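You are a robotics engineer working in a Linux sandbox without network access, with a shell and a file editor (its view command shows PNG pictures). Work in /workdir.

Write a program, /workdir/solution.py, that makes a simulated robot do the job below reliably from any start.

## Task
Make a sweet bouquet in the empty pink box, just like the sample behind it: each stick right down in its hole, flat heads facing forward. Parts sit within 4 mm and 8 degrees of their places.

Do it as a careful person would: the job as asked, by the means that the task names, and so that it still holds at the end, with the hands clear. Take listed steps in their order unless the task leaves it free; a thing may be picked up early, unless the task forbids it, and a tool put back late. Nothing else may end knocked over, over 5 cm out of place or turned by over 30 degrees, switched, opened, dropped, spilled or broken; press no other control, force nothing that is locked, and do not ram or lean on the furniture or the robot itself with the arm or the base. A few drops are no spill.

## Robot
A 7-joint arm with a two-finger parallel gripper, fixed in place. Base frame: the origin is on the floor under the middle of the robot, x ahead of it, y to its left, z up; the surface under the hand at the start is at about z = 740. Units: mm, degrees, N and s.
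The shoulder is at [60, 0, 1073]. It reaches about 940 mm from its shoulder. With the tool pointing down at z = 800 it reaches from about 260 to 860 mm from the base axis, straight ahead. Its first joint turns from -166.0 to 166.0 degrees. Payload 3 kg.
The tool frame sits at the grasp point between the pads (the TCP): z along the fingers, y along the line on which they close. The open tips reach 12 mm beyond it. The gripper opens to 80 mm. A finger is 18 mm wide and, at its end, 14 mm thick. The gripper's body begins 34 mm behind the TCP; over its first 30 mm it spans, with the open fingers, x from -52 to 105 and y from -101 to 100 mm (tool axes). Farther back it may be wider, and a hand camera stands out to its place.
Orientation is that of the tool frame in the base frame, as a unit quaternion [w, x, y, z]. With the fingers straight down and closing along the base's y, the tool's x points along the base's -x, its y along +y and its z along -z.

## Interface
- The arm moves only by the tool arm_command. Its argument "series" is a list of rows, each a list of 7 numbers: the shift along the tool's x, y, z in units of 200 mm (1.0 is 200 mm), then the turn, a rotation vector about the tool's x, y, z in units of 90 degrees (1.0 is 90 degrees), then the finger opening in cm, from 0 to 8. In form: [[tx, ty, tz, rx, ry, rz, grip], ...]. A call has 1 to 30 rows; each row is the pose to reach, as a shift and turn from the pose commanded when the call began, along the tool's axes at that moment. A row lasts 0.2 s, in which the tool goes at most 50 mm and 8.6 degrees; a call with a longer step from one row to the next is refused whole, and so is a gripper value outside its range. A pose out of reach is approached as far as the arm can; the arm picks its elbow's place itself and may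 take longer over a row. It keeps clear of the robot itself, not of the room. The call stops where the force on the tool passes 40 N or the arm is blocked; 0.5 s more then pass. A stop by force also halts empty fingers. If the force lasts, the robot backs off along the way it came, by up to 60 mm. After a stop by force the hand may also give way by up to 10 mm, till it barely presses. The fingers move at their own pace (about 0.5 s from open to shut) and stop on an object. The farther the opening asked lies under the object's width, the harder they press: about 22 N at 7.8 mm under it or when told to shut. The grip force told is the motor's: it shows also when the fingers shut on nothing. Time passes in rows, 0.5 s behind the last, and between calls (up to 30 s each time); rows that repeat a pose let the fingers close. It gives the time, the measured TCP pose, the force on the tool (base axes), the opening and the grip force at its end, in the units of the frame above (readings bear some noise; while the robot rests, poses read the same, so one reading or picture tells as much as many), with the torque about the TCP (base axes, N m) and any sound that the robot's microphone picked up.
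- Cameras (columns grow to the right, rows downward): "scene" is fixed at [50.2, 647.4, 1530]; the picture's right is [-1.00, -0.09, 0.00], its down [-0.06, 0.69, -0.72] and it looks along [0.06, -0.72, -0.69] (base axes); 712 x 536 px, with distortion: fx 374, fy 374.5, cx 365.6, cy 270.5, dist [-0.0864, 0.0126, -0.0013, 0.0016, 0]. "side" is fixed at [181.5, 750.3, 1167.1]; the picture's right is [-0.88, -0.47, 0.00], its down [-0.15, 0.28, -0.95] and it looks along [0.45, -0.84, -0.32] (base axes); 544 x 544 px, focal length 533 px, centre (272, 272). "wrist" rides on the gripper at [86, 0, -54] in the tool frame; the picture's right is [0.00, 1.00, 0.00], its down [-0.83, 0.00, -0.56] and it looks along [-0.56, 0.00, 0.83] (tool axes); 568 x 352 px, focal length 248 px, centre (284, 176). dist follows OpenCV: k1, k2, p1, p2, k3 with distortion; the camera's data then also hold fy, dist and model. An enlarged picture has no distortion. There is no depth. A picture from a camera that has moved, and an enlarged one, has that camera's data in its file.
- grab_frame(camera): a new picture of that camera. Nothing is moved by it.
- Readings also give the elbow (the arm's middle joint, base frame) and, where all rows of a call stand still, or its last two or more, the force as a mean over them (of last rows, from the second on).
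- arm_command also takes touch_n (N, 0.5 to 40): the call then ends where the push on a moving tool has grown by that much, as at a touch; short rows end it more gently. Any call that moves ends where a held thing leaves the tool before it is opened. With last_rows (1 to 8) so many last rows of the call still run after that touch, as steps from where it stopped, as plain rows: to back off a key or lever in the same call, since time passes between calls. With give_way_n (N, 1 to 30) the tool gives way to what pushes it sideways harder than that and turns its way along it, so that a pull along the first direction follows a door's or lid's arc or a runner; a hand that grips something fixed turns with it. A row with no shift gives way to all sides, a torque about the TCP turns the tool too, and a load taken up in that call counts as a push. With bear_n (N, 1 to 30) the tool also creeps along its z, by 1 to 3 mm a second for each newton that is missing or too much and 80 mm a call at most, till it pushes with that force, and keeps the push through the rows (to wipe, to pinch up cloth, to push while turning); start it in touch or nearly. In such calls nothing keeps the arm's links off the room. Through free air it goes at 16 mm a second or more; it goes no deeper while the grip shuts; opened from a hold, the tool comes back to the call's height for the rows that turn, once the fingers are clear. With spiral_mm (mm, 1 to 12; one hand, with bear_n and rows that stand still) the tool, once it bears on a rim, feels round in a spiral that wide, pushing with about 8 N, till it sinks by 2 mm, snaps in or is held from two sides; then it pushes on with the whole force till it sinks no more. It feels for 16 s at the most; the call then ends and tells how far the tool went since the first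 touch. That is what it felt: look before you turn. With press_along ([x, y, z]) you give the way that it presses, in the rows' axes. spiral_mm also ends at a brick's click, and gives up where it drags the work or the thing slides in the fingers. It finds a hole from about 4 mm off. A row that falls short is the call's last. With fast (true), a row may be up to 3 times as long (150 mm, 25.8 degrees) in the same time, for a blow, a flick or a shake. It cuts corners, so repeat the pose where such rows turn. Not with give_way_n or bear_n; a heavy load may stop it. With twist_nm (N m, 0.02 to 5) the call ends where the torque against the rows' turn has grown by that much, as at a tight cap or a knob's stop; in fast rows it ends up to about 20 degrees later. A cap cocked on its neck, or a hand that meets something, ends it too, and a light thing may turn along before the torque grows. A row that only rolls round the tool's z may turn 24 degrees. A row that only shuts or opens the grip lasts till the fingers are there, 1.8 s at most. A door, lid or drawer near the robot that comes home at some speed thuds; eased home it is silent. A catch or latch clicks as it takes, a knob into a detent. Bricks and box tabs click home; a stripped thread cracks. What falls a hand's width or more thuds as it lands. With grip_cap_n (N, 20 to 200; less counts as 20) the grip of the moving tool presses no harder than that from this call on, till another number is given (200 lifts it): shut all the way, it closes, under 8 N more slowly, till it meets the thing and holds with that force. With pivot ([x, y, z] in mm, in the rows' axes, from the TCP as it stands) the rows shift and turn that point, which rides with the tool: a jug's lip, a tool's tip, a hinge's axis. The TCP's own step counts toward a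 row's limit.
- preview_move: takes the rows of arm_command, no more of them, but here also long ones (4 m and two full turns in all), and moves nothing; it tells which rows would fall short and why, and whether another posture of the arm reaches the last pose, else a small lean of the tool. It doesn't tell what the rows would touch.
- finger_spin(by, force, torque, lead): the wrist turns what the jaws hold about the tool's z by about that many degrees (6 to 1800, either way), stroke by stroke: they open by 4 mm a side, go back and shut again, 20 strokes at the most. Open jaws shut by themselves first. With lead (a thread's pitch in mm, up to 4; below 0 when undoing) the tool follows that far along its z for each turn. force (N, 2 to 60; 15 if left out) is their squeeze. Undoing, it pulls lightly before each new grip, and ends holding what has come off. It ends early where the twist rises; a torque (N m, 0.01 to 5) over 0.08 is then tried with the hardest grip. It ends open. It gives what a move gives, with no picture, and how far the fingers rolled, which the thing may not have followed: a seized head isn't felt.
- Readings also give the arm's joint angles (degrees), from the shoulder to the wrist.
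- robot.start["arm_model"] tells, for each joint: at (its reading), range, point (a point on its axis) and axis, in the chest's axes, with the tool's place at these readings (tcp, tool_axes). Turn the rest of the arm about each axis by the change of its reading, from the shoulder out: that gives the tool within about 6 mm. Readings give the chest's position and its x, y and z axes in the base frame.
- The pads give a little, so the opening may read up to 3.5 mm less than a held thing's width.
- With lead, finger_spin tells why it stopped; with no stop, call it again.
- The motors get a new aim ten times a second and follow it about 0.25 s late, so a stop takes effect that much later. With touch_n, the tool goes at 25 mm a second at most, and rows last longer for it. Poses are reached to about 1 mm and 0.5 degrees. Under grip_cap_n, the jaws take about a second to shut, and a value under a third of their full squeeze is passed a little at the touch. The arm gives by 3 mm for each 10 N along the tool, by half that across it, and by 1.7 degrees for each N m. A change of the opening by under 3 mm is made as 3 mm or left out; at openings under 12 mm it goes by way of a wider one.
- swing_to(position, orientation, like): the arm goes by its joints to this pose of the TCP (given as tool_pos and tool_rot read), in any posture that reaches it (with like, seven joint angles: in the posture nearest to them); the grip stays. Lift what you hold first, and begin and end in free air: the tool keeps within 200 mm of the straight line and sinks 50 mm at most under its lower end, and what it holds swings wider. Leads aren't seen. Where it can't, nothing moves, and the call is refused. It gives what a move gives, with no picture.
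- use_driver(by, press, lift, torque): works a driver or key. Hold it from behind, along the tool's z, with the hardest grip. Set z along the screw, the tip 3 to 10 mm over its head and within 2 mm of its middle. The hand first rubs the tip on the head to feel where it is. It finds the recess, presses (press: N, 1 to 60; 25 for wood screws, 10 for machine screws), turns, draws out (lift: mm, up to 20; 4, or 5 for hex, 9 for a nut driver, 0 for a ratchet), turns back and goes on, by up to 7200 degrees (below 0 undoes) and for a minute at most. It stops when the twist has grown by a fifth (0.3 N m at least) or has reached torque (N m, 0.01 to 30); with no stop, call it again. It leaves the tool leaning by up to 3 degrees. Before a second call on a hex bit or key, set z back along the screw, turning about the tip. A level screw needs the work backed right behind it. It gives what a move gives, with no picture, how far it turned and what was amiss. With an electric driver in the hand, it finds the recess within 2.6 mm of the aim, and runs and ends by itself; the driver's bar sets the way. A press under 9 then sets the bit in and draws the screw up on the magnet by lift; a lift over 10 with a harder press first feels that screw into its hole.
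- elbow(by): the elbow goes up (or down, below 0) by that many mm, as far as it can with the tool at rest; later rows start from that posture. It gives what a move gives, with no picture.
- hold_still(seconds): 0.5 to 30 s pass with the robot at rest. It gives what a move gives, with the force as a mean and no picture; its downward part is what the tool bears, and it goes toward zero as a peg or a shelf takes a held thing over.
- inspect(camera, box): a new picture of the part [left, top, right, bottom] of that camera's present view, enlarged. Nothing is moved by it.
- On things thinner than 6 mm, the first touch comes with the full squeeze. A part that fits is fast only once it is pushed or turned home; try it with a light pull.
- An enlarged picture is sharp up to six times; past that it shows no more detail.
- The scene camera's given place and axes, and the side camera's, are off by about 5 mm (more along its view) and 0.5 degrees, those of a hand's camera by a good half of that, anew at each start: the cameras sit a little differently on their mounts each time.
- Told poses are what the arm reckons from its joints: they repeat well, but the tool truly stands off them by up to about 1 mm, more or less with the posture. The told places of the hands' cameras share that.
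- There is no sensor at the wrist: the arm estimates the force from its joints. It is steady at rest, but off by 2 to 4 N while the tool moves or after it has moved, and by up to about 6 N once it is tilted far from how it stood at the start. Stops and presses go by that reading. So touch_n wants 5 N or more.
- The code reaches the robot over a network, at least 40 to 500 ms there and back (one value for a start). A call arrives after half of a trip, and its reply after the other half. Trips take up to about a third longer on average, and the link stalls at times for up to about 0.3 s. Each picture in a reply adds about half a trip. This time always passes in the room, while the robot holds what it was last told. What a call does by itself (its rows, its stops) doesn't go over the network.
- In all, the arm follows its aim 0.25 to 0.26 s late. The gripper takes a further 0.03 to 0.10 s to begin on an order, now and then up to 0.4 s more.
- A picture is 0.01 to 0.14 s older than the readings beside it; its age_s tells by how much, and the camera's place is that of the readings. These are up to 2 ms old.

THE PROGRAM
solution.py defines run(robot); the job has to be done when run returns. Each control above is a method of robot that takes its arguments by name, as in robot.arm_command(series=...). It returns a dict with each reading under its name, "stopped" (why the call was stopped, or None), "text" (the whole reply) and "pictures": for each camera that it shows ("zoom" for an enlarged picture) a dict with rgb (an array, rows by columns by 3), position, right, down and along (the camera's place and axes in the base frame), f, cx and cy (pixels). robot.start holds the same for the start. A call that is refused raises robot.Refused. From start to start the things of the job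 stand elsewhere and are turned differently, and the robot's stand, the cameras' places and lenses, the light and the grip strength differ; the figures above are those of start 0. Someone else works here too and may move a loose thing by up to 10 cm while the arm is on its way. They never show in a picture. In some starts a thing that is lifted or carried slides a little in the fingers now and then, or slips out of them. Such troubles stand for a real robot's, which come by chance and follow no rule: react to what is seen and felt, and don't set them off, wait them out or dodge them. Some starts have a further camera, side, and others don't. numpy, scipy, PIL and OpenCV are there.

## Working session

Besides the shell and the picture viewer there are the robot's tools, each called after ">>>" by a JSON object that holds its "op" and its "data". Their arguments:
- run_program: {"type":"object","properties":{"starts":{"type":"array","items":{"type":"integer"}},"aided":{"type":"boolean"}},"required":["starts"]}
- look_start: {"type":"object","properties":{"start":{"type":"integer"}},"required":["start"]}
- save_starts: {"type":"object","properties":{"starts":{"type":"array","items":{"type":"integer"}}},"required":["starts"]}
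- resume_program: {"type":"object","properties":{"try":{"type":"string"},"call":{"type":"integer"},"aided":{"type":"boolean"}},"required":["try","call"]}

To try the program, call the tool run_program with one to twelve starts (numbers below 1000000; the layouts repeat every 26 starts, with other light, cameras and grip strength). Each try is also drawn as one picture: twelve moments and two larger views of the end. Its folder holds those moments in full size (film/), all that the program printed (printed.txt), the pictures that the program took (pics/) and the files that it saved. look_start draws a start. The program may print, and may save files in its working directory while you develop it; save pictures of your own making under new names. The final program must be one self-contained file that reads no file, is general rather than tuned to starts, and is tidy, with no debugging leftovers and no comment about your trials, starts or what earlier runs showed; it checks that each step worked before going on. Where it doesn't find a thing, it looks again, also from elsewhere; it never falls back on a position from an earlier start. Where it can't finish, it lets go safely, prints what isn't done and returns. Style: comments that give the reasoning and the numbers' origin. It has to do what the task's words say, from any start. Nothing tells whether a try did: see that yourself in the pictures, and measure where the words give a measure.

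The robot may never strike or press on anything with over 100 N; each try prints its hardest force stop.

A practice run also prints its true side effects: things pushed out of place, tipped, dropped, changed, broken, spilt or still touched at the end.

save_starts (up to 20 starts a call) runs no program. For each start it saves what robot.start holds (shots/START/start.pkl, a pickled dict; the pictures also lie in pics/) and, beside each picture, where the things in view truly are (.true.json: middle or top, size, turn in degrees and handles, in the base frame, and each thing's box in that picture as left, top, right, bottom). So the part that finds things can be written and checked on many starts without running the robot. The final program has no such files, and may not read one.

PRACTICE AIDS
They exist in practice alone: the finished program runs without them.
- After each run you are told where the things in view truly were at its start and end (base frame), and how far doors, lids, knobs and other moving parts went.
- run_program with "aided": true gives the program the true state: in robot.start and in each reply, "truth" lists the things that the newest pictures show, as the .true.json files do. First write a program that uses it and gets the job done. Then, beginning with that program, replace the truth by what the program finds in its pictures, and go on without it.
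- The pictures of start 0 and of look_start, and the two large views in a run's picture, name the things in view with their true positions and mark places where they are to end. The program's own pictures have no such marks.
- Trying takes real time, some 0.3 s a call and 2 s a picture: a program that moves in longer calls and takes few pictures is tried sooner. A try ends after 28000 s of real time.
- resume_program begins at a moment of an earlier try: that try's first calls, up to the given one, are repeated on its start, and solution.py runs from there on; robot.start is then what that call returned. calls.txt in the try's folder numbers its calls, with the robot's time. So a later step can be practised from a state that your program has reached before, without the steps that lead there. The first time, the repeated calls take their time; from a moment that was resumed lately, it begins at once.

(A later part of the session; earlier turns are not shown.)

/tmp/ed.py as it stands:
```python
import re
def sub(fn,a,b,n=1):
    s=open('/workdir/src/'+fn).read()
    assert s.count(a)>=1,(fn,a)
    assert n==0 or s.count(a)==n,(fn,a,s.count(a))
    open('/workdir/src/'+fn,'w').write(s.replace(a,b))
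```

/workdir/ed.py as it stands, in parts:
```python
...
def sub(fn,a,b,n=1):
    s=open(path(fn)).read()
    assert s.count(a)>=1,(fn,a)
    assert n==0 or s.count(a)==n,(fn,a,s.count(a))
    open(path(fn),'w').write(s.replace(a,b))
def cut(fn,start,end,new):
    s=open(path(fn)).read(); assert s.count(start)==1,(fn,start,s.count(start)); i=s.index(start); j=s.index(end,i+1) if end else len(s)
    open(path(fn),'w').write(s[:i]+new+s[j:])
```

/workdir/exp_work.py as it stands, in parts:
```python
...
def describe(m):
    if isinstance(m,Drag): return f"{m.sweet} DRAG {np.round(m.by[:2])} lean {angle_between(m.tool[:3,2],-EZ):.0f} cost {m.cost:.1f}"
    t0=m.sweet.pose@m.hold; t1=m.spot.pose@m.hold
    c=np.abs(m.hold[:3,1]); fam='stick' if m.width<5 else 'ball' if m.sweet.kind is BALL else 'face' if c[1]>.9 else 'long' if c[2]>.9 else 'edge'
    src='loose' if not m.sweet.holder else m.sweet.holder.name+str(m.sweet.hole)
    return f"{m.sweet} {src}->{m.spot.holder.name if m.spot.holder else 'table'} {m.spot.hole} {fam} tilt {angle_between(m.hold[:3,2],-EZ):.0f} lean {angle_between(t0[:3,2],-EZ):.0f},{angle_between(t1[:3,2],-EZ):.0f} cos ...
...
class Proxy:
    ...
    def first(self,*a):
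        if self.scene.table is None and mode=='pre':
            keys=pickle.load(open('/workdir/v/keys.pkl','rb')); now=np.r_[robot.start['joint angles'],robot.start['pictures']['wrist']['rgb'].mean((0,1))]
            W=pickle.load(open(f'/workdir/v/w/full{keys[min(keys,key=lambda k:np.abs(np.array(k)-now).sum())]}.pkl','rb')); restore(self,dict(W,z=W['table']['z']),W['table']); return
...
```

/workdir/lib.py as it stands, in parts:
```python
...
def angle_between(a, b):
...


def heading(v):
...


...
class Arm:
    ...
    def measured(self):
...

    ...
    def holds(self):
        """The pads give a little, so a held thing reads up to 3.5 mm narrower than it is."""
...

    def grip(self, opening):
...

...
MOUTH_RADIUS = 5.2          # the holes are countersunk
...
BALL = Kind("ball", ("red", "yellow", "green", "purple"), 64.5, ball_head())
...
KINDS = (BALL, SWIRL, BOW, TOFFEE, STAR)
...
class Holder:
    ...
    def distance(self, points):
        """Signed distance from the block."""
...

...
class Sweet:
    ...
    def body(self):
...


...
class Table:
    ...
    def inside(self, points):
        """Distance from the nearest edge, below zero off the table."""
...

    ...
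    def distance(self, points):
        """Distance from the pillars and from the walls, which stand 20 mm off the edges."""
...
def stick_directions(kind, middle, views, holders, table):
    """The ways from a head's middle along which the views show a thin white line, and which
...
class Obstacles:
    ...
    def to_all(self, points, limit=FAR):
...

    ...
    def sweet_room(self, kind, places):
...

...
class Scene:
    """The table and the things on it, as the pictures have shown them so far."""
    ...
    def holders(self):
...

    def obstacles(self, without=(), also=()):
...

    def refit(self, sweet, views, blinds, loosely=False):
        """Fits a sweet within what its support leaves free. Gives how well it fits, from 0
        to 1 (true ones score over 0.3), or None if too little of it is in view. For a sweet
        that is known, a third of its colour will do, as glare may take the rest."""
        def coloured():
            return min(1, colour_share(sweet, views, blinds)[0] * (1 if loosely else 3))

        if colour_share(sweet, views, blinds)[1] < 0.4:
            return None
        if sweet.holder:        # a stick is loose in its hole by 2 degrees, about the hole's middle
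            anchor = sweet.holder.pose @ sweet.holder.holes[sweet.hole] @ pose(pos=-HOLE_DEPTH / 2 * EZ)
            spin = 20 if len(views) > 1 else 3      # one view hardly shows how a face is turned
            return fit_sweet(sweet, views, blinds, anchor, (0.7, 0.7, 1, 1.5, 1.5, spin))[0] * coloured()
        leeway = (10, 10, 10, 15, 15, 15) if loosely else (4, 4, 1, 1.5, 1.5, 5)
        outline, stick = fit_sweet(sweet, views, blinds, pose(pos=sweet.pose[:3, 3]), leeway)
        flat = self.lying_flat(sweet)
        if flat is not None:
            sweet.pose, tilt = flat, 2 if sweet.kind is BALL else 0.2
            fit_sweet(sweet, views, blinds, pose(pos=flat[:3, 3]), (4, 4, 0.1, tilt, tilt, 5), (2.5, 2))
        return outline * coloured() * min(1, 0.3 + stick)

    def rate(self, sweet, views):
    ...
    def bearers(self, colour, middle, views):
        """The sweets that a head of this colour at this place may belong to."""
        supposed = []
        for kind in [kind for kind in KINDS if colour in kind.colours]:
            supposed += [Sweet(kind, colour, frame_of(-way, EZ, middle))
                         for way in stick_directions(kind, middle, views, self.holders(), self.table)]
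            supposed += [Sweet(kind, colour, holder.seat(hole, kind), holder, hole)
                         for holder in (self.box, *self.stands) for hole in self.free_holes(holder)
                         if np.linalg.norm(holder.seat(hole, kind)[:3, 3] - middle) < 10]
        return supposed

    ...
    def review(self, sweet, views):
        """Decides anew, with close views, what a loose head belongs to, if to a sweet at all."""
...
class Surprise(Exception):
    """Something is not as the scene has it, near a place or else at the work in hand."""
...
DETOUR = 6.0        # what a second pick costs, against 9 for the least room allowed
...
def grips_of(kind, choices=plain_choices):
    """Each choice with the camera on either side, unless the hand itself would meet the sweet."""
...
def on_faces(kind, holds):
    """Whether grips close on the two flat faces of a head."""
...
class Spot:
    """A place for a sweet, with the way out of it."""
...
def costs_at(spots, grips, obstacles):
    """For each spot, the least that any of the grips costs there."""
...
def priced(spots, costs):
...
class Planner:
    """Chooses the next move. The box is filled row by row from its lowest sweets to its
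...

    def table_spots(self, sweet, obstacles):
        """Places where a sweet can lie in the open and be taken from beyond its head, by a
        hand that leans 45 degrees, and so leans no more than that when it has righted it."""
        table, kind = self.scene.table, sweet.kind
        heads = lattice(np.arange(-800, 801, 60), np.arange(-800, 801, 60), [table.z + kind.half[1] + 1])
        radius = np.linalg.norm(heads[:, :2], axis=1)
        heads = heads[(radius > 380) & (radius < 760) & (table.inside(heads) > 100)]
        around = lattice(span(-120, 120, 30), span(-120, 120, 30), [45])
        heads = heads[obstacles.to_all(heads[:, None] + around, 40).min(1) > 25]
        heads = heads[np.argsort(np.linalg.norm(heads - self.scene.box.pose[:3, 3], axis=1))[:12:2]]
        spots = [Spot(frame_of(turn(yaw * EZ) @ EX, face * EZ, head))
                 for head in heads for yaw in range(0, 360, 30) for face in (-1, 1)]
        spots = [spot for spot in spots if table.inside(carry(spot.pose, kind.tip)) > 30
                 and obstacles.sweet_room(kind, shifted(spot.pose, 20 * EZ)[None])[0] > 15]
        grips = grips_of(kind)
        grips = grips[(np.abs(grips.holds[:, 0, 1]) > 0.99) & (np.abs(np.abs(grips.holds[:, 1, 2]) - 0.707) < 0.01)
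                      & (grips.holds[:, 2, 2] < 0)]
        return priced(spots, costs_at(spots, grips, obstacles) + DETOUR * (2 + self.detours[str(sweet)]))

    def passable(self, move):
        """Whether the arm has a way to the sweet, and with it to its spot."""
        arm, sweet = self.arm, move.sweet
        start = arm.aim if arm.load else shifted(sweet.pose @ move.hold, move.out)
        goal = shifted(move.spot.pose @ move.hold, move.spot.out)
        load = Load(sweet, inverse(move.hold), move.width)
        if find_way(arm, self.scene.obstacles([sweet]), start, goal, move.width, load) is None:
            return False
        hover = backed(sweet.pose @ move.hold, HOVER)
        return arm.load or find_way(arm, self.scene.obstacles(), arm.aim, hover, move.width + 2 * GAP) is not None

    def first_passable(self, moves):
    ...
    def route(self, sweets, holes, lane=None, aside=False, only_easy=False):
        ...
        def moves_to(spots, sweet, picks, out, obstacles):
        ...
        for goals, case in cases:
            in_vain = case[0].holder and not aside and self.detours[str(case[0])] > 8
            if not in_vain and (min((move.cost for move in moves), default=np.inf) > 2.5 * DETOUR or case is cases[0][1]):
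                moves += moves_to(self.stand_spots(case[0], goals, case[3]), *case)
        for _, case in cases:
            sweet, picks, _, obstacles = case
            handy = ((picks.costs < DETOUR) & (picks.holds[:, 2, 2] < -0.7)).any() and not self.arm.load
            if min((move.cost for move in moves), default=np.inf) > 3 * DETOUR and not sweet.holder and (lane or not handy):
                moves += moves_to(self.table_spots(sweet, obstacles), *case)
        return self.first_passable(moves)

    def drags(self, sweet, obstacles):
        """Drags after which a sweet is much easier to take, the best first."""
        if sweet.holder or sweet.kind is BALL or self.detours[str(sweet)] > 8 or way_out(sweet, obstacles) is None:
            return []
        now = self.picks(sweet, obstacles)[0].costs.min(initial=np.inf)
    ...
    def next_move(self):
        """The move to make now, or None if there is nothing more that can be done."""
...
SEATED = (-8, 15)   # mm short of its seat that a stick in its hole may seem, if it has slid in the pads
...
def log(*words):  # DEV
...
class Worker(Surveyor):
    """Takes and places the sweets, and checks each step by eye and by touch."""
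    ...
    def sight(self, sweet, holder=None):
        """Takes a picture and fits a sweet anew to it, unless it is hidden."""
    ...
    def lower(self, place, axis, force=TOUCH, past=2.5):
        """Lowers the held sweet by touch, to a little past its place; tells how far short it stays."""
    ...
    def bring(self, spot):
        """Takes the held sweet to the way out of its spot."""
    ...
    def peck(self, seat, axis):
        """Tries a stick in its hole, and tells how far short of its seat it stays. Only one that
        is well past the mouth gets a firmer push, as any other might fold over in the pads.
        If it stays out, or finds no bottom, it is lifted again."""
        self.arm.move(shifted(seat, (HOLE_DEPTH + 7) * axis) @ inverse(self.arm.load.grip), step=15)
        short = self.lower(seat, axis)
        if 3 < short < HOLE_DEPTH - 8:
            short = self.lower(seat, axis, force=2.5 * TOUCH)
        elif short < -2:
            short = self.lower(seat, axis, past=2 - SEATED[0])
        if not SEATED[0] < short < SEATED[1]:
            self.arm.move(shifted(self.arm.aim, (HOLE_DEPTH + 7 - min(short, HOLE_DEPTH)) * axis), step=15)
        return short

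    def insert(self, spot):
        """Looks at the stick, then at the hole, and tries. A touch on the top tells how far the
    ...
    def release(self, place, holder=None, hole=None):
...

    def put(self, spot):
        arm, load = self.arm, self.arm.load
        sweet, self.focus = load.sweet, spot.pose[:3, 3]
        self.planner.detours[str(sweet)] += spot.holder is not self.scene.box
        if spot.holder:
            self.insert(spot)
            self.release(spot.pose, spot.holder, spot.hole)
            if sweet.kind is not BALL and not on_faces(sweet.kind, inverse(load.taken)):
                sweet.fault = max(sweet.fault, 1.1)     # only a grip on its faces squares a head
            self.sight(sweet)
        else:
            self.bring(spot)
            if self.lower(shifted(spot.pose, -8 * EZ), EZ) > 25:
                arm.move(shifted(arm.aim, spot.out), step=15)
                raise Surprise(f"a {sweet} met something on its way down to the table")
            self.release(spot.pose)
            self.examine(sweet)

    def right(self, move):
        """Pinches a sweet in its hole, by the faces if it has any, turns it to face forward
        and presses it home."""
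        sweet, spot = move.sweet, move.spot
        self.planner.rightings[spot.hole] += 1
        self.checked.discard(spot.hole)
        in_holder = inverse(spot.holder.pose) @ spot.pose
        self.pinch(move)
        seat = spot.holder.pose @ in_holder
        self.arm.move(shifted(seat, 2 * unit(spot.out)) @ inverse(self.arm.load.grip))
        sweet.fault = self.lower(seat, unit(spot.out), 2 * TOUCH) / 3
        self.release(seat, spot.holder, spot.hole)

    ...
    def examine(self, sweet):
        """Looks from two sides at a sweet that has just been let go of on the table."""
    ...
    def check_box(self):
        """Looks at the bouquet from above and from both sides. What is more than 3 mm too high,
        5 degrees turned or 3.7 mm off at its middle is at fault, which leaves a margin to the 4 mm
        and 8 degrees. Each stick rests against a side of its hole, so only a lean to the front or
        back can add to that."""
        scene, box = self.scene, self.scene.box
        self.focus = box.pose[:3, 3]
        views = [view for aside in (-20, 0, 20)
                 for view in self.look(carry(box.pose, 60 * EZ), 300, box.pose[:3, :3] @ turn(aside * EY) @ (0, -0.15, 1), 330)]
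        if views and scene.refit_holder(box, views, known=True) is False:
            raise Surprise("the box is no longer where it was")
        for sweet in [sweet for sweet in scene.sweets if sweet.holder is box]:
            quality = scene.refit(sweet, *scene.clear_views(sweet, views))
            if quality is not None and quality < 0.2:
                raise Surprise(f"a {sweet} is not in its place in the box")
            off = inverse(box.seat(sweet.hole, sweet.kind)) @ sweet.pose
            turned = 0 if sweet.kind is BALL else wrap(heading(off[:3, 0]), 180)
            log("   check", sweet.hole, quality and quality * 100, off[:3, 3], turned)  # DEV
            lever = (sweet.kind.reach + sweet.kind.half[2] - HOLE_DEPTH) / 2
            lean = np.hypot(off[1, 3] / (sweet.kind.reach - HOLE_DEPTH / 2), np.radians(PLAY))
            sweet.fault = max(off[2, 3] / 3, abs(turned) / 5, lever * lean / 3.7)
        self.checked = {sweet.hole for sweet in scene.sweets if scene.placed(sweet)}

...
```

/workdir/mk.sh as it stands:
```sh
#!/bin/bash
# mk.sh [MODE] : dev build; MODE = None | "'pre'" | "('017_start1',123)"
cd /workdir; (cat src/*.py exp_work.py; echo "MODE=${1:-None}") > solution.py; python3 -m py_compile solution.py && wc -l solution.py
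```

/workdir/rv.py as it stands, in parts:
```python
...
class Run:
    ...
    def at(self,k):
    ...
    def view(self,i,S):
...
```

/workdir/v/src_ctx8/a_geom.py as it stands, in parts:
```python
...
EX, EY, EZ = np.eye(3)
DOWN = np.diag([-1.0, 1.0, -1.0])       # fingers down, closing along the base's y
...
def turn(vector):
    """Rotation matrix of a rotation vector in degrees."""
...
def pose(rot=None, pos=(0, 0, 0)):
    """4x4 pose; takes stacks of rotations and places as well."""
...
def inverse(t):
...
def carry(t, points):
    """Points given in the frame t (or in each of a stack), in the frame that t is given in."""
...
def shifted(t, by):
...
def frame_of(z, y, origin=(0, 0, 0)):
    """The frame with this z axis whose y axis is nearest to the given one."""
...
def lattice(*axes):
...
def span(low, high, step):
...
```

```bash
cd /workdir && ls runs | tail -30 | tr '\n' ' '; echo; for f in runs/02[5-9]*/log.txt; do grep -B4 -A3 "load False" $f | grep -E "^#|load False|down" | cut -c1-150 | sed "s|^|${f:5:12} |"; done | head -60; grep -c "load True" runs/02[7-9]*/log.txt | cut -d: -f2 | paste -sd+ | bc
```

```text
018_start1 019_start0 019_start1 020_start1 021_start1 022_start1 023_start0 024_start0 025_start0 026_start11 026_start7 027_start106 027_start107 027_start108 027_start109 028_start110 028_start111 028_start112 028_start113 028_start114 028_start116 028_start117 028_start118 029_start111 029_start112 029_start119 029_start120 029_start121 029_start122 029_start123 
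026_start11/ #5 call 89 pic 19 plan 13s yellow ball loose->stand 8 ball tilt 75 lean 16,75 cost 12.8
026_start11/    load False turn [0. 0. 0.] tip [0. 0. 0.] w 25.8 at [-0. -0. -0.]
026_start11/    down 0.9 True [ 0.1 -3.4  3.1]
026_start11/ #25 call 536 pic 105 plan 12s orange toffee loose->box 12 edge tilt 70 lean 20,70 cost 9.5
026_start11/    load False turn [0. 0. 0.] tip [0. 0. 0.] w 32.0 at [-40.   0.  -0.]
026_start11/    down -0.4 False [ 0.  -0.5  6. ]
026_start7/l    load False turn [0. 0. 0.] tip [0. 0. 0.] w 25.4 at [0. 0. 0.]
026_start7/l    down 0.0 True [ 2.5 -0.1  2.1]
026_start7/l    load False turn [0. 0. 0.] tip [0. 0. 0.] w 12.0 at [-0. 40. -1.]
026_start7/l    down -0.7 False [-1.2 -0.7  2.8]
027_start106 #6 call 185 pic 58 plan 10s yellow ball loose->stand 3 ball tilt 75 lean 5,75 cost 10.6
027_start106    load False turn [0. 0. 0.] tip [0. 0. 0.] w 25.5 at [ 0. -0.  0.]
027_start106    down 1.3 True [-1.6  0.2  1.1]
027_start106 #12 call 291 pic 82 plan 7s pink swirl loose->stand 6 edge tilt 84 lean 10,84 cost 19.8
027_start106    load False turn [0. 0. 0.] tip [0. 0. 0.] w 38.5 at [ 0. -0. -0.]
027_start106    down 1.4 True [-1.4  0.8 -0.4]
027_start107 #9 call 237 pic 71 plan 27s pink swirl loose->box 8 stick tilt 75 lean 15,75 cost 9.8
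027_start107    load False turn [0. 0. 0.] tip [0. 0. 0.] w 2.9 at [-80.  40.  60.]
027_start107    down -0.4 True [-0.8  3.5  1.6]
027_start108 #5 call 171 pic 51 plan 9s yellow ball loose->stand 0 ball tilt 90 lean 2,90 cost 12.2
027_start108    load False turn [0. 0. 0.] tip [0. 0. 0.] w 25.2 at [ 0. -0.  0.]
027_start108    down -1.1 True [-1.1  0.1 -1.4]
027_start109 #4 call 145 pic 44 plan 3s red ball loose->box 5 ball tilt 60 lean 20,72 cost 7.0
027_start109    load False turn [0. 0. 0.] tip [0. 0. 0.] w 25.9 at [-80. -40.  -0.]
027_start109    down -2.1 False [1.3 2.2 3.6]
027_start109    down -2.1 True [0.7 1.7 3. ]
027_start109 #7 call 203 pic 55 plan 9s yellow ball loose->stand 8 ball tilt 75 lean 17,75 cost 15.0
027_start109    load False turn [0. 0. 0.] tip [0. 0. 0.] w 25.2 at [-0. -0. -0.]
027_start109    down 2.0 True [-0.3  0.7  2.7]
027_start109 #15 call 345 pic 86 plan 5s blue swirl stand3->stand 0 face tilt 60 lean 60,60 cost 10.9
027_start109    load False turn [0. 0. 0.] tip [0. 0. 0.] w 11.9 at [-0.  0.  0.]
027_start109    down 0.8 True [-1.3  1.7  1.9]
027_start109 #19 call 424 pic 105 plan 2s gold star stand2->box 10 face tilt 30 lean 31,13 cost 1.0
027_start109    load False turn [0. 0. 0.] tip [0. 0. 0.] w 11.9 at [ 40. -40.   0.]
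027_start109    down -1.1 False [0.3 2.  2.6]
027_start109 #26 call 557 pic 136 plan 5s pink bow stand4->stand 3 edge tilt 0 lean 0,0 cost 11.3
027_start109    load False turn [0. 0. 0.] tip [0. 0. 0.] w 45.0 at [0. 0. 0.]
027_start109    down 0.3 False [-0.1 -0.7  3.4]
028_start110 #4 call 152 pic 47 plan 14s yellow ball loose->stand 0 ball tilt 90 lean 7,90 cost 15.4
028_start110    load False turn [0. 0. 0.] tip [0. 0. 0.] w 25.4 at [-0. -0.  0.]
028_start110    down 0.0 False [-0.5 -3.7  7.2]
028_start110 #7 call 215 pic 62 plan 21s blue swirl stand3->box 6 face tilt 60 lean 60,48 cost 3.9
028_start110    load False turn [0. 0. 0.] tip [0. 0. 0.] w 12.1 at [ -0. -80.  -0.]
028_start110    down 0.6 True [ 0.9 -1.2  0.7]
028_start110 #18 call 417 pic 105 plan 4s blue swirl loose->stand 3 edge tilt 63 lean 23,63 cost 13.2
028_start110    load False turn [0. 0. 0.] tip [0. 0. 0.] w 37.1 at [-0.  0.  0.]
028_start110    down -2.6 False [ 0.5 -0.7  0.4]
028_start110    down -10.0 False [ 0.1 -2.1  0.8]
028_start113 #12 call 284 pic 83 plan 23s orange toffee loose->stand 1 edge tilt 70 lean 20,70 cost 29.9
028_start113    load False turn [0. 0. 0.] tip [0. 0. 0.] w 31.7 at [-40. -40.   0.]
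028_start113    down 1.5 True [-2.3 -0.4  5. ]
028_start113 #16 call 350 pic 96 plan 25s blue swirl loose->stand 0 edge tilt 90 lean 0,90 cost 26.7
028_start113    load False turn [0. 0. 0.] tip [0. 0. 0.] w 38.2 at [-0. -0.  0.]
028_start113    down -0.1 True [-1.1  0.3  0.4]
028_start114 #5 call 168 pic 47 plan 125s yellow ball loose->stand 8 ball tilt 75 lean 15,75 cost 16.3
028_start114    load False turn [0. 0. 0.] tip [0. 0. 0.] w 25.8 at [ 0.  0. -0.]
028_start114    down -0.0 True [-1.1 -0.6  2.2]
028_start116 #4 call 139 pic 45 plan 12s yellow ball loose->stand 7 ball tilt 90 lean 3,90 cost 12.4
028_start116    load False turn [0. 0. 0.] tip [0. 0. 0.] w 25.2 at [-0.  0. -0.]
028_start116    down -1.0 False [-5.6  0.1  3.8]bash: bc: command not found
```

```bash
cd /workdir && cat src/b_arm.py | sed -n 75,169p; sed -n 110,184p src/c_things.py
```

```text
class Arm:
    """Moves the tool to poses in the base frame and keeps track of the commanded pose."""

    def __init__(self, robot):
        self.robot = robot
        self.model = Kinematics(robot.start)
        self.reading = robot.start
        self.aim = self.measured()
        self.opening = 80.0
        self.load = None

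    def measured(self):
        w, x, y, z = self.reading["tool_rot"]
        return pose(Rotation.from_quat([x, y, z, w]).as_matrix(), self.reading["tool_pos"])

    def joints(self):
        return np.array(self.reading["joint angles"], float)

    def width(self):
        return self.reading["gripper_width"]

    def span(self):
        """How far apart the fingers are or are about to be."""
        return max(self.opening, self.width())

    def holds(self):
        """The pads give a little, so a held thing reads up to 3.5 mm narrower than it is."""
        return bool(self.load) and max(self.load.width - 4, 1) < self.width() < self.load.width + 4

    def grip(self, opening):
        self.opening = min(opening, 80.0)
        self.follow([self.aim])

    def rows(self, poses):
        local = inverse(self.aim) @ np.asarray(poses)
        grip = np.full(len(local), self.opening / 10)
        return np.c_[local[:, :3, 3] / 200, turn_of(local[:, :3, :3]) / 90, grip].tolist()

    def path(self, start, goal, step=40.0, degrees=7.0):
        """Poses along a straight line, eased at both ends. Lean and yaw change evenly, the
        yaw that way round which keeps the last joint inside its range."""
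        ends = np.array([start, goal])
        lean, yaw = lean_and_yaw(ends[:, :3, :3])
        change = wrap(yaw[1] - yaw[0])
        shift = goal[:3, 3] - start[:3, 3]
        if np.abs(turn_of(start[:3, :3].T @ goal[:3, :3])).max() > 5 or np.linalg.norm(shift) > 80:
            q = self.model.posture(ends)[0]
            wanted = (q[1, 0] - q[0, 0]) - (q[1, 6] - q[0, 6])
            change = wanted + wrap(change - wanted)
        count = max(np.linalg.norm(shift) / step, (np.linalg.norm(lean[1] - lean[0]) + abs(change)) / degrees)
        ramp = np.arange(np.ceil(count) + 2) + 1
        s = np.cumsum(np.minimum(np.minimum(ramp, ramp[::-1]), 3))[:, None]
        s = s / s[-1]
        rot = turn(lean[0] + s * (lean[1] - lean[0])) @ turn((yaw[0] + s * change) * EZ) @ DOWN
        return pose(rot, start[:3, 3] + s * shift)

    def follow(self, poses, **options):
        """Runs through the poses; tells whether the last one was reached. After a stop, or
        a row that fell short, the robot counts on from about where the tool stands. What is
        wrong with that guess is worked off over the next readings, each good to 0.5 mm."""
        for first in range(0, len(poses), 30):
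            part = poses[first:first + 30]
            self.reading = self.robot.arm_command(series=self.rows(part), **options)
            short = any(key.startswith("out of reach") for key in self.reading)
            if self.reading["stopped"] or short:
                self.aim = self.measured()
                return False
            self.aim = between(part[-1], self.measured(), 0.35)
        return True

    def move(self, goal, step=40.0, **options):
        return self.follow(self.path(self.aim, goal, step), **options)

    def settle(self):
        """Lifts the elbow again, if it has wandered far from the posture that was planned for."""
        if np.abs(self.model.posture(self.aim[None])[0] - self.joints()).max() > 30:
            before = self.joints()  # DEV
            self.reading = self.robot.elbow(by=300)
            self.aim = between(self.aim, self.measured(), 0.35)
            log("      settle", np.abs(self.model.posture(self.aim[None])[0] - before).max(), np.abs(self.model.posture(self.aim[None])[0] - self.joints()).max())  # DEV

    def touch(self, goal, force, step=3.0):
        """Goes toward a pose till the push has grown by `force`. A stop takes 0.25 s, in which
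        rows of 3 mm go 4 mm. The force reading wanders, so a stop counts only if it comes
        again at the same place."""
        for _ in range(4):
            start, way = self.aim, unit((goal - self.aim)[:3, 3])
            if self.move(goal, step, touch_n=force):
                return
            gained = (self.aim - start)[:3, 3] @ way
            self.aim = pose(goal[:3, :3], start[:3, 3] + gained * way)      # a touch ends on the row's line
            if gained < 3 or difference(self.aim, goal)[0] < 3:
                return
            log("      stop", difference(goal, self.measured())[0], np.array(self.reading["contact_force"]))  # DEV

        """False if both lie outside the same face."""
        local = carry(inverse(self.pose), [point, eye]) + self.size[2] / 2 * EZ
        return not ((local.min(0) > self.size / 2) | (local.max(0) < -self.size / 2)).any()

    def outline(self, step=6.0):
        """Points along the top's rim, with their outward normals."""
        points, normals = [], []
        for axis, side in itertools.product((0, 1), (-1, 1)):
            along = span(-self.size[1 - axis] / 2, self.size[1 - axis] / 2, step)[:, None]
            normal = side * np.eye(3)[axis]
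            points.append(normal * self.size / 2 + along * np.eye(3)[1 - axis])
            normals.append(np.tile(normal, (len(along), 1)))
        return np.vstack(points), np.vstack(normals)


def box_distance(excess):
    """Signed distance from a box, given by how much each coordinate passes its half size."""
    axes = np.moveaxis(excess, -1, 0)
    return np.sqrt(sum(np.maximum(axis, 0) ** 2 for axis in axes)) + np.minimum(functools.reduce(np.maximum, axes), 0)


def bouquet_box(name, upright=0.0):
    """Each hole as x, y and the angle by which it fans out sideways (the sample's sticks)."""
    rows = {-48: [(0, 0)], -16: [(0, 0), (38, 7), (76, 14)], 16: [(20, 4), (60, 12)],
            47: [(0, 0), (38, 8.7), (76, 17)]}
    holes = sorted({(side * x, y, side * fan or upright) for y, row in rows.items() for x, fan in row
                    for side in (-1, 1)}, key=lambda hole: (hole[1], hole[0]))
    return Holder(name, (210, 132, 45), holes, "white")


def stand():
    holes = [(x, y, 0) for y in (-61.7, 0, 61.7) for x in (-74, 0, 74)]
    return Holder("stand", (190, 160, 36), holes, "dark")


def plinth(sample):
    block = Holder("plinth", (236, 158, PLINTH_HEIGHT), [], "wood")
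    block.pose = shifted(sample.pose, -sample.size[2] * EZ)
    return block


class Sweet:
    def __init__(self, kind, colour, place, holder=None, hole=None):
        self.kind, self.colour, self.pose = kind, colour, place
        self.holder, self.hole = holder, hole       # where its stick is in, if anywhere
        self.quality, self.seen_close = 0.0, False
        self.fault = 0.0        # how badly it stands in its hole: over 1 is worth a pinch, over 1.5 is wrong
        self.doubted = False    # one picture has missed it here, but a closer look did not

    def __str__(self):
        return f"{self.colour} {self.kind.name}"

    def shade(self):
        return "ribbon" if self.kind is BOW and abs(self.pose[2, 1]) > 0.5 else self.colour

    def body(self):
        return np.c_[carry(self.pose, self.kind.body[:, :3]), self.kind.body[:, 3]]


# The hand as boxes in the tool frame (lower and upper corner): the told sizes, and the rest
# as pictures of the hand show it. A finger's y counts from its pad.
FINGER = np.array([((-9, 0, -8), (9, 14, 12)),
                   ((-10.5, 4, -18), (10.5, 21, -8)),
                   ((-10.5, 8, -34), (10.5, 27, -18))], float)
PALM = np.array([((-22, -103, -120), (22, 105, -34)),       # body and its cable
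                 ((-52, -25, -84), (-22, 25, -40)),         # block on the body's back
                 ((68, -14, -78), (106, 14, -35)),          # camera
                 ((22, -7, -96), (72, 7, -56)),             # its bracket
                 ((-33, -50, -100), (33, 50, -65)),         # flange
                 ((10, -80, -145), (80, -10, -100))], float)    # knob on the last link


def box_points(boxes, step):
    """Points over boxes, their corners among them."""
    return np.vstack([lattice(*[span(*ends, step) for ends in box.T]) for box in boxes])
```

```bash
cd /workdir && cat > t.py <<'E'
import glob,re,numpy as np
R={}
for f in sorted(glob.glob('runs/02[7-9]*/log.txt')):
    L=open(f).read().splitlines()
    if not any('bouquet is made' in l for l in L): continue
    ch={}
    for l in L:
        m=re.match(r'\s+check (\d+) (\S+) \[(.*)\] (\S+)',l)
        if m: ch[int(m[1])]=np.array(m[3].split(),float)
        m=re.match(r'\s+TRUE (\d+) \w+ \w+ \[(.*)\] tilt (\S+) yaw (\S+)',l)
        if m: R.setdefault(int(m[1]),[]).append(np.r_[np.array(m[2].split(),float),float(m[3]),float(m[4]),ch.get(int(m[1]),[np.nan]*3)])
np.set_printoptions(suppress=True,precision=1,linewidth=200)
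for h in sorted(R):
    A=np.array(R[h]); print(h,'true mean',A[:,:5].mean(0),'sd',A[:,:5].std(0),'check mean',np.nanmean(A[:,5:],0),'sd',np.nanstd(A[:,5:],0),'max',np.linalg.norm(A[:,:3],axis=1).max().round(1))
print(np.array(R[12]))
A=np.vstack([R[h] for h in range(10,15)]); print(np.polyfit(A[:,6],A[:,1],1), np.std(A[:,1]-np.polyval(np.polyfit(A[:,6],A[:,1],1),A[:,6])))
E
python t.py; python - <<'E'
import json,glob
T=json.load(open(glob.glob('/workdir/shots/0/pics/*scene*.true.json')[0])) if glob.glob('/workdir/shots/0/pics/*scene*.true.json') else None
print(json.dumps(T)[:1500])
E
```

```text
0 true mean [ 0.4 -0.   0.5  2.3 -0.1] sd [0.5 0.7 0.  1.2 0.4] check mean [-0.1  0.1  0.2] sd [0.3 0.8 0.2] max 1.5
1 true mean [-0.8 -0.  -1.8  2.5  0. ] sd [0.5 0.5 0.  0.5 0. ] check mean [-2.4 -0.1 -1. ] sd [0.3 0.6 0.4] max 2.6
2 true mean [-1.1 -0.2 -1.   3.   0. ] sd [0.3 0.8 0.  0.  0. ] check mean [-2.5 -0.4  0.1] sd [0.2 1.  0.2] max 2.1
3 true mean [1.2 0.1 0.  3.2 0. ] sd [0.4 1.1 0.  0.7 0. ] check mean [1.2 0.3 0.5] sd [0.3 1.7 0.2] max 2.3
4 true mean [ 1.3 -0.  -1.   3.   0. ] sd [0.4 0.7 0.  0.  0. ] check mean [ 2.5 -0.2  0.2] sd [0.2 0.6 0.3] max 2.7
5 true mean [ 0.5 -0.1 -1.8  2.4  0. ] sd [0.3 0.7 0.  0.5 0. ] check mean [ 2.3 -0.2 -1.1] sd [0.3 0.7 0.3] max 2.3
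6 true mean [-1.8 -0.  -1.3  2.   0. ] sd [0.4 0.6 0.  0.  0.4] check mean [-3.6 -0.2 -0.1] sd [0.3 0.4 0.3] max 3.0
7 true mean [-2.1 -0.2  0.1  3.   0.1] sd [0.3 0.7 0.  0.  0.5] check mean [-4.4 -0.5  0.2] sd [0.2 0.8 0.1] max 3.4
8 true mean [ 2.2 -0.1  0.1  3.   0.1] sd [0.3 0.6 0.  0.  0.4] check mean [ 4.4 -0.1  0.2] sd [0.3 0.5 0.1] max 3.0
9 true mean [ 1.5  0.  -1.3  2.   0.1] sd [0.3 0.6 0.  0.  0.4] check mean [ 3.5 -0.1 -0.4] sd [0.4 0.5 0.5] max 2.4
10 true mean [-1.2 -0.2 -1.8  1.   0. ] sd [0.3 0.8 0.  0.  0.4] check mean [-2.7 -0.3 -0.4] sd [0.5 0.4 0.3] max 2.9
11 true mean [-2.4  0.1 -0.4  2.3  0.1] sd [0.4 0.5 0.  0.  0.4] check mean [-4.  -0.8 -0.4] sd [0.4 0.5 0.3] max 3.3
12 true mean [ 3.2 -0.1  0.   2.8  0.1] sd [0.5 0.9 0.  0.5 0.2] check mean [ 2.2 -0.9 -0.3] sd [0.9 1.  0.2] max 4.3
13 true mean [ 2.6 -0.1 -0.4  2.3  0. ] sd [0.3 0.8 0.  0.  0. ] check mean [ 3.9 -1.  -0.1] sd [0.7 0.6 0.2] max 3.3
14 true mean [ 1.3 -0.1 -1.8  1.   0.1] sd [0.4 0.7 0.  0.  0.2] check mean [ 2.4 -0.3 -0.2] sd [0.8 0.5 0.2] max 3.0
[[ 3.5 -0.6  0.   3.   1.   2.  -2.2 -0.1]
 [ 3.1 -1.8  0.   3.   0.   2.9 -1.9 -0.2]
 [ 3.3 -1.3  0.   3.   0.   2.5 -1.9 -0.3]
 [ 2.6  0.1  0.   3.   0.   2.5 -0.9 -0.1]
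 [ 2.5 -0.4  0.   2.   0.   0.9 -1.1 -0.1]
 [ 3.2  0.5  0.   3.   0.   2.2 -0.8 -0.5]
 [ 4.1 -0.2  0.   3.   0.   2.2 -0.4 -0.2]
 [ 3.   1.2  0.   3.   0.   2.9 -0.1 -0.4]
 [ 2.   1.   0.   1.   0.  -0.3  0.  -0.5]
 [ 3.7  0.5  0.   3.   0.   2.2 -0.4 -0.9]
 [ 3.9  1.7  0.   3.   0.   1.4  1.6 -0.1]
 [ 3.8 -0.1  0.   3.   0.   2.4 -2.5 -0.4]
 [ 3.3 -0.5  0.   3.   0.   2.9 -0.5  0. ]
 [ 3.4  0.1  0.   3.   0.   3.6 -0.7 -0.1]
 [ 3.1 -1.1  0.   3.   0.   2.3 -1.7 -0.5]]
[0.6 0.3] 0.6451278122671117
{"time_s": 0.0, "things": [{"name": "bouquet box", "centre": [535.0, -48.0, 762.0], "size": [210.0, 132.0, 45.0], "yaw": -53.0, "tilt": 0, "foot_top_z": [740.0, 785.0], "box": [190, 254, 258, 327]}, {"name": "ball lollipop", "centre": [520.0, 284.0, 785.0], "size": [27.0, 27.0, 78.0], "yaw": -87.0, "tilt": 1, "foot_top_z": [746.0, 824.0], "box": [164, 375, 178, 391]}, {"name": "ball lollipop", "centre": [528.0, 136.0, 785.0], "size": [27.0, 27.0, 78.0], "yaw": -87.0, "tilt": 1, "foot_top_z": [746.0, 824.0], "box": [188, 322, 200, 338]}, {"name": "swirl lollipop", "centre": [581.0, 286.0, 806.0], "size": [40.0, 12.0, 120.0], "yaw": -87.0, "tilt": 1, "foot_top_z": [746.0, 866.0], "box": [132, 361, 153, 389]}, {"name": "bow pick", "centre": [586.0, 213.0, 774.0], "size": [45.0, 16.0, 56.0], "yaw": -87.0, "tilt": 0, "foot_top_z": [746.0, 802.0], "box": [154, 347, 169, 366]}, {"name": "swirl lollipop", "centre": [590.0, 139.0, 806.0], "size": [40.0, 12.0, 120.0], "yaw": -87.0, "tilt": 1, "foot_top_z": [746.0, 866.0], "box": [158, 310, 177, 337]}, {"name": "toffee pick", "centre": [642.0, 289.0, 831.0], "size": [33.0, 14.0, 170.0], "yaw": -87.0, "tilt": 2, "foot_top_z": [746.0, 916.0], "box": [94, 344, 128, 387]}, {"name": "star pick", "centre": [646.0, 215.0, 828.0], "size": [46.0,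 12.0, 164.0], "yaw": -87.0, "tilt": 2, "foot_top_z": [745.0, 911.0], "box": [113, 320, 142, 360]}, {"name": "toffee pick", "centre": [649.0, 143.0, 831.0], "size": [33.0, 14.0, 170.0], "yaw": -87.0, "ti
```

```bash
cd /workdir && cp -r src v/src_ctx9 && cat > t.py <<'E'
from ed import *
sub('j_work','''        elif short < -2:
            short = self.lower(seat, axis, past=2 - SEATED[0])''','''        if short < -2:
            short = self.lower(seat, axis, past=2 - SEATED[0])''')
sub('j_work','''5 degrees turned or 3.7 mm off''','''5 degrees turned or 3.6 mm off''')
sub('j_work','lever * lean / 3.7','lever * lean / 3.6')
cut('j_work','''    def put(self, spot):''','''    def right(self, move):''','''    def lay(self, spot):
        """Lowers the held sweet till its head is on the table. A sloping stick touches first
        and turns in the pads; one that stays on end is left to topple."""
        arm, load = self.arm, self.arm.load
        self.bring(spot)
        fall = spot.pose[2, 3] - self.scene.table.z - load.sweet.kind.half[1] + 7
        if self.lower(shifted(spot.pose, -fall * EZ), EZ) > fall + 17 and not load.unsure:
            arm.move(shifted(arm.aim, spot.out), step=15)
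            load.unsure = True
            raise Surprise(f"a {load.sweet} met something on its way down to the table")
        self.release(arm.measured() @ load.grip)
        self.examine(load.sweet)

    def put(self, spot):
        load = self.arm.load
        sweet, self.focus = load.sweet, spot.pose[:3, 3]
        self.planner.detours[str(sweet)] += spot.holder is not self.scene.box
        if not spot.holder:
            self.lay(spot)
            return
        self.insert(spot)
        self.release(spot.pose, spot.holder, spot.hole)
        if sweet.kind is not BALL and not on_faces(sweet.kind, inverse(load.taken)):
            sweet.fault = max(sweet.fault, 1.1)     # only a grip on its faces squares a head
        self.sight(sweet)

''')
cut('i_plan','''    def table_spots(self, sweet, obstacles):''','''    def passable(self, move):''','''    def open_table(self, kind, rots, obstacles):
        """Poses of a sweet, turned in these ways, on parts of the table near the box where
        there is nothing else within 120 mm."""
        table = self.scene.table
        heads = lattice(np.arange(-800, 801, 60), np.arange(-800, 801, 60), [table.z + 1])
        radius = np.linalg.norm(heads[:, :2], axis=1)
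        heads = heads[(radius > 380) & (radius < 760) & (table.inside(heads) > 100)]
        around = lattice(span(-120, 120, 30), span(-120, 120, 30), [50])
        heads = heads[obstacles.to_all(heads[:, None] + around, 40).min(1) > 25]
        heads = heads[np.argsort(np.linalg.norm(heads - self.scene.box.pose[:3, 3], axis=1))[:12:2]]
        heights = (kind.body[:, 3] - rots[:, 2] @ kind.body[:, :3].T).max(1)
        places = [pose(rot, head + height * EZ) for head in heads for rot, height in zip(rots, heights)]
        return [place for place in places if table.inside(carry(place, kind.tip)) > 30
                and obstacles.sweet_room(kind, shifted(place, 20 * EZ)[None])[0] > 15]

    def table_spots(self, sweet, obstacles):
        """Places where a sweet can lie in the open and be taken from beyond its head, by a
        hand that leans 45 degrees, and so leans no more than that when it has righted it."""
        rots = [frame_of(turn(yaw * EZ) @ EX, face * EZ, (0, 0, 0))[:3, :3] for yaw in range(0, 360, 30) for face in (-1, 1)]
        spots = [Spot(place) for place in self.open_table(sweet.kind, np.array(rots), obstacles)]
        grips = grips_of(sweet.kind)
        grips = grips[(np.abs(grips.holds[:, 0, 1]) > 0.99) & (np.abs(np.abs(grips.holds[:, 1, 2]) - 0.707) < 0.01)
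                      & (grips.holds[:, 2, 2] < 0)]
        return priced(spots, costs_at(spots, grips, obstacles) + DETOUR * (2 + self.detours[str(sweet)]))

    def last_spots(self, load, obstacles):
        """Places on the table for a held sweet that the hand cannot lay flat: with the pads
        side by side, so that it can turn between them, and with its head as low as can be."""
        rots = np.array([turn(yaw * EZ) @ turn(lean * EY) @ DOWN for yaw in range(0, 360, 30) for lean in range(-50, 51, 25)])
        return [Spot(place, cost=(place[2, 3] - self.scene.table.z) / 5)
                for place in self.open_table(load.sweet.kind, rots @ load.grip[:3, :3], obstacles)]

''')
sub('i_plan','''                moves += moves_to(self.table_spots(sweet, obstacles), *case)
        return self.first_passable(moves)
''','''                moves += moves_to(self.table_spots(sweet, obstacles), *case)
        move = self.first_passable(moves)
        if move is None and self.arm.load:
            case = cases[0][1]
            move = self.first_passable(moves_to(self.last_spots(self.arm.load, case[3]), *case))
        return move
''')
sub('h_scene','''    def refit(self, sweet, views, blinds, loosely=False):''','''    def sunk(self, sweet):
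        """How deep a sweet's stick would lie in the table or in a block, apart from its holes."""
        stick = carry(sweet.pose, np.outer(span(0.3, 1, 0.05), sweet.kind.tip))
        depths = [self.table.z - stick[:, 2]]
        for holder in (holder for holder in self.holders() if len(holder.holes)):
            from_holes = np.linalg.norm(carry(inverse(holder.pose @ holder.holes), stick)[..., :2], axis=-1).min(0)
            depths.append(-holder.distance(stick) * (from_holes > MOUTH_RADIUS))
        return np.max(depths)

    def refit(self, sweet, views, blinds, loosely=False):''')
sub('h_scene','''        return outline * coloured() * min(1, 0.3 + stick)
''','''        return outline * coloured() * min(1, 0.3 + stick) * np.clip(1 - self.sunk(sweet) / 15, 0.2, 1)
''')
sub('h_scene','''        """The sweets that a head of this colour at this place may belong to."""
        supposed = []
        for kind in [kind for kind in KINDS if colour in kind.colours]:
            supposed += [Sweet(kind, colour, frame_of(-way, EZ, middle))
                         for way in stick_directions(kind, middle, views, self.holders(), self.table)]
''','''        """The sweets that a head of this colour at this place may belong to. A stick hardly
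        shows against the white box, so there it is supposed all round."""
        on_box = self.box.distance(middle) < 20 and middle[2] > self.box.pose[2, 3]
        supposed, level = [], [turn(about * EZ) @ EX for about in range(0, 360, 15) if on_box]
        for kind in [kind for kind in KINDS if colour in kind.colours]:
            supposed += [Sweet(kind, colour, frame_of(-way, EZ, middle))
                         for way in stick_directions(kind, middle, views, self.holders(), self.table) + level]
''')
E
cat ed.py; python t.py; cat src/a_geom.py | sed -n 1,105p
```

```text
def path(fn): return '/workdir/src/'+fn+('' if fn.endswith('.py') else '.py')
def sub(fn,a,b,n=1):
    s=open(path(fn)).read()
    assert s.count(a)>=1,(fn,a)
    assert n==0 or s.count(a)==n,(fn,a,s.count(a))
    open(path(fn),'w').write(s.replace(a,b))
def cut(fn,start,end,new):
    s=open(path(fn)).read(); assert s.count(start)==1,(fn,start,s.count(start)); i=s.index(start); j=s.index(end,i+1) if end else len(s)
    open(path(fn),'w').write(s[:i]+new+s[j:])
import functools
import itertools
from collections import Counter

import cv2
import numpy as np
from scipy import ndimage
from scipy.optimize import least_squares
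from scipy.spatial import cKDTree
from scipy.spatial.transform import Rotation

# ---------------------------------------------------------------- geometry

EX, EY, EZ = np.eye(3)
DOWN = np.diag([-1.0, 1.0, -1.0])       # fingers down, closing along the base's y


def unit(v):
    v = np.asarray(v, float)
    return v / np.maximum(np.linalg.norm(v, axis=-1, keepdims=True), 1e-9)


def turn(vector):
    """Rotation matrix of a rotation vector in degrees."""
    return Rotation.from_rotvec(vector, degrees=True).as_matrix()


def turn_of(matrix):
    return Rotation.from_matrix(matrix).as_rotvec(degrees=True)


def pose(rot=None, pos=(0, 0, 0)):
    """4x4 pose; takes stacks of rotations and places as well."""
    rot = np.eye(3) if rot is None else np.asarray(rot, float)
    pos = np.asarray(pos, float)
    out = np.zeros(np.broadcast_shapes(rot.shape[:-2], pos.shape[:-1]) + (4, 4))
    out[..., :3, :3], out[..., :3, 3], out[..., 3, 3] = rot, pos, 1
    return out


def inverse(t):
    rot = np.swapaxes(t[..., :3, :3], -1, -2)
    return pose(rot, -(rot @ t[..., :3, 3:])[..., 0])


def carry(t, points):
    """Points given in the frame t (or in each of a stack), in the frame that t is given in."""
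    origin = t[:3, 3] if t.ndim == 2 else t[:, None, :3, 3]
    return np.asarray(points, float) @ np.swapaxes(t[..., :3, :3], -1, -2) + origin


def shifted(t, by):
    return pose(t[..., :3, :3], t[..., :3, 3] + by)


def backed(tool, by):
    """A tool pose drawn back along its fingers."""
    return shifted(tool, -by * tool[..., :3, 2])


def frame_of(z, y, origin=(0, 0, 0)):
    """The frame with this z axis whose y axis is nearest to the given one."""
    z, x = np.broadcast_arrays(unit(z), unit(np.cross(y, z)))
    return pose(np.stack([x, np.cross(z, x), z], -1), origin)


def angle_between(a, b):
    return np.degrees(np.arccos(np.clip((unit(a) * unit(b)).sum(-1), -1, 1)))


def heading(v):
    return np.degrees(np.arctan2(v[..., 1], v[..., 0]))


def wrap(degrees, period=360):
    return (degrees + period / 2) % period - period / 2


def swing(a, b):
    """The shortest rotation that takes direction a to direction b."""
    return turn(unit(np.cross(a, b)) * np.asarray(angle_between(a, b))[..., None])


def lean_and_yaw(rot):
    """A tool orientation as a yaw about the vertical, then a lean (rotation vector)."""
    lean = swing(-EZ, rot[..., :, 2])
    return turn_of(lean), heading(-(np.swapaxes(lean, -1, -2) @ rot)[..., :, 0])


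def difference(a, b):
    """How far two poses are apart, in mm and in degrees."""
    return np.linalg.norm((a - b)[:3, 3]), np.linalg.norm(turn_of(a[:3, :3].T @ b[:3, :3]))


def between(a, b, share):
    return pose(turn(share * turn_of(b[:3, :3] @ a[:3, :3].T)) @ a[:3, :3], (a + share * (b - a))[:3, 3])


def lattice(*axes):
    return np.stack(np.meshgrid(*axes, indexing="ij"), -1).reshape(-1, len(axes))


def span(low, high, step):
    return np.linspace(low, high, max(2, int(np.ceil((high - low) / step)) + 1))
```

```bash
cd /workdir && cat > t.py <<'E'
from ed import *
sub('i_plan','for lean in range(-50, 51, 25)])','for lean in (-15, 10, 30, 50)])')
sub('i_plan','''side by side, so that it can turn between them, and with its head as low as can be."""''','''side by side, so that it can turn between them, and with its head as low as can be. A lean
        of over 15 degrees toward the camera would bring that down on the table first."""''')
E
python t.py; ./mk.sh; cat > t.py <<'E'
from rv import *
r=Run('029_start123')
S=r.at(8); t=time.time(); m=S.planner.next_move(); print(describe(m),m.spot.pose[:3,3],time.time()-t)
def show(S):
    for s in S.scene.sweets:
        if not s.holder and s.kind is BALL: print(s,s.pose[:3,3].round(1),'tip',carry(s.pose,s.kind.tip).round(1),'slope',round(90-angle_between(s.pose[:3,2],EZ),1),round(s.quality,2),'yaw',heading(s.pose[:3,2]).round())
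S=r.at(6); s=[s for s in S.scene.sweets if not s.holder and s.kind is BALL][0]
S.scene.review(s,[r.view(i,S) for i in (56,57)]); show(S)
S=r.at(7); s=[s for s in S.scene.sweets if not s.holder and s.kind is BALL][0]; t=time.time()
S.scene.review(s,[r.view(i,S) for i in range(64,69)]); show(S); print(time.time()-t)
E
python t.py
```

```text
2753 solution.py
red ball loose->table None ball tilt 15 lean 4,50 cost 9.9 [ 340.  -260.   788.9] 3.9180946350097656
red ball [ 337.8 -197.9  754.4] tip [ 301.  -250.9  753.5] slope 0.8 0.82 yaw 55.0
red ball [ 657.  -160.9  799.4] tip [674.4 -99.9 787.8] slope 10.4 0.9 yaw -106.0
16.369985103607178
```

```bash
cd /workdir
./mk.sh "('029_start123',252)"; ls runs/029_start123
```

```text
2753 solution.py
calls.txt
film
film.png
log.txt
pics
pics.pkl
printed.txt
solution.py
states.pkl
```

>>> {"op": "resume_program", "data": {"try": "029_start123", "call": 252, "aided": true}}

```text
start 123: the program ran to its end; ended at 1876 s after 536 calls; force stops 0; side effects: none; picture: runs/030_start123/film.png
truly, at the start (base frame, mm): bouquet box middle [650.0, -73.0, 762.0], turned 86.0 degrees; ball lollipop middle [538.0, 289.0, 785.0], turned -87.0 degrees; ball lollipop middle [546.0, 140.0, 785.0], turned -87.0 degrees; swirl lollipop middle [600.0, 291.0, 806.0], turned -87.0 degrees; bow pick middle [604.0, 217.0, 774.0], turned -87.0 degrees; swirl lollipop middle [657.0, 111.0, 782.0], turned 155.0 degrees; toffee pick middle [661.0, 293.0, 831.0], turned -87.0 degrees; star pick middle [664.0, 219.0, 828.0], turned -87.0 degrees; toffee pick middle [726.0, 162.0, 747.0], turned -3.0 degrees; ball lollipop middle [542.0, -258.0, 785.0], turned -90.0 degrees; ball lollipop middle [488.0, -307.0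, 753.0], turned 148.0 degrees; ball lollipop middle [431.0, -406.0, 753.0], turned -121.0 degrees; swirl lollipop middle [604.0, -258.0, 806.0], turned -90.0 degrees; swirl lollipop middle [763.0, -334.0, 746.0], turned -22.0 degrees; star pick middle [665.0, -259.0, 828.0], turned -90.0 degrees; toffee pick middle [711.0, -440.0, 747.0], turned 129.0 degrees
truly, at the end (base frame, mm): bouquet box middle [647.0, -74.0, 762.0], turned 85.0 degrees; ball lollipop middle [666.0, -35.0, 793.0], turned -5.0 degrees; ball lollipop middle [670.0, 3.0, 792.0], turned 81.0 degrees; swirl lollipop middle [629.0, -96.0, 815.0], turned 85.0 degrees; bow pick middle [696.0, -78.0, 783.0], turned -95.0 degrees; swirl lollipop middle [638.0, -5.0, 813.0], turned 85.0 degrees; toffee pick middle [596.0, -118.0, 839.0], turned 85.0 degrees; star pick middle [609.0, 23.0, 833.0], turned 85.0 degrees; toffee pick middle [605.0, -21.0, 839.0], turned -95.0 degrees; ball lollipop middle [662.0, -74.0, 794.0], turned 151.0 degrees; ball lollipop middle [656.0, -154.0, 792.0], turned 23.0 degrees; ball lollipop middle [661.0, -115.0, 793.0], turned 31.0 degrees; swirl lollipop middle [625.0, -140.0, 813.0], turned -95.0 degrees; swirl lollipop middle [635.0, -48.0, 815.0], turned -95.0 degrees; star pick middle [591.0, -161.0, 833.0], turned -95.0 degrees; toffee pick middle [601.0, -66.0, 840.0], turned 85.0 degrees
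t 1564 MB 421 pics 128 steps 29 surprises 1 unfilled [] TRUE worst [3.7 4.  0. ] [] The bouquet is made: 15 sweets stand as in the sample.
```

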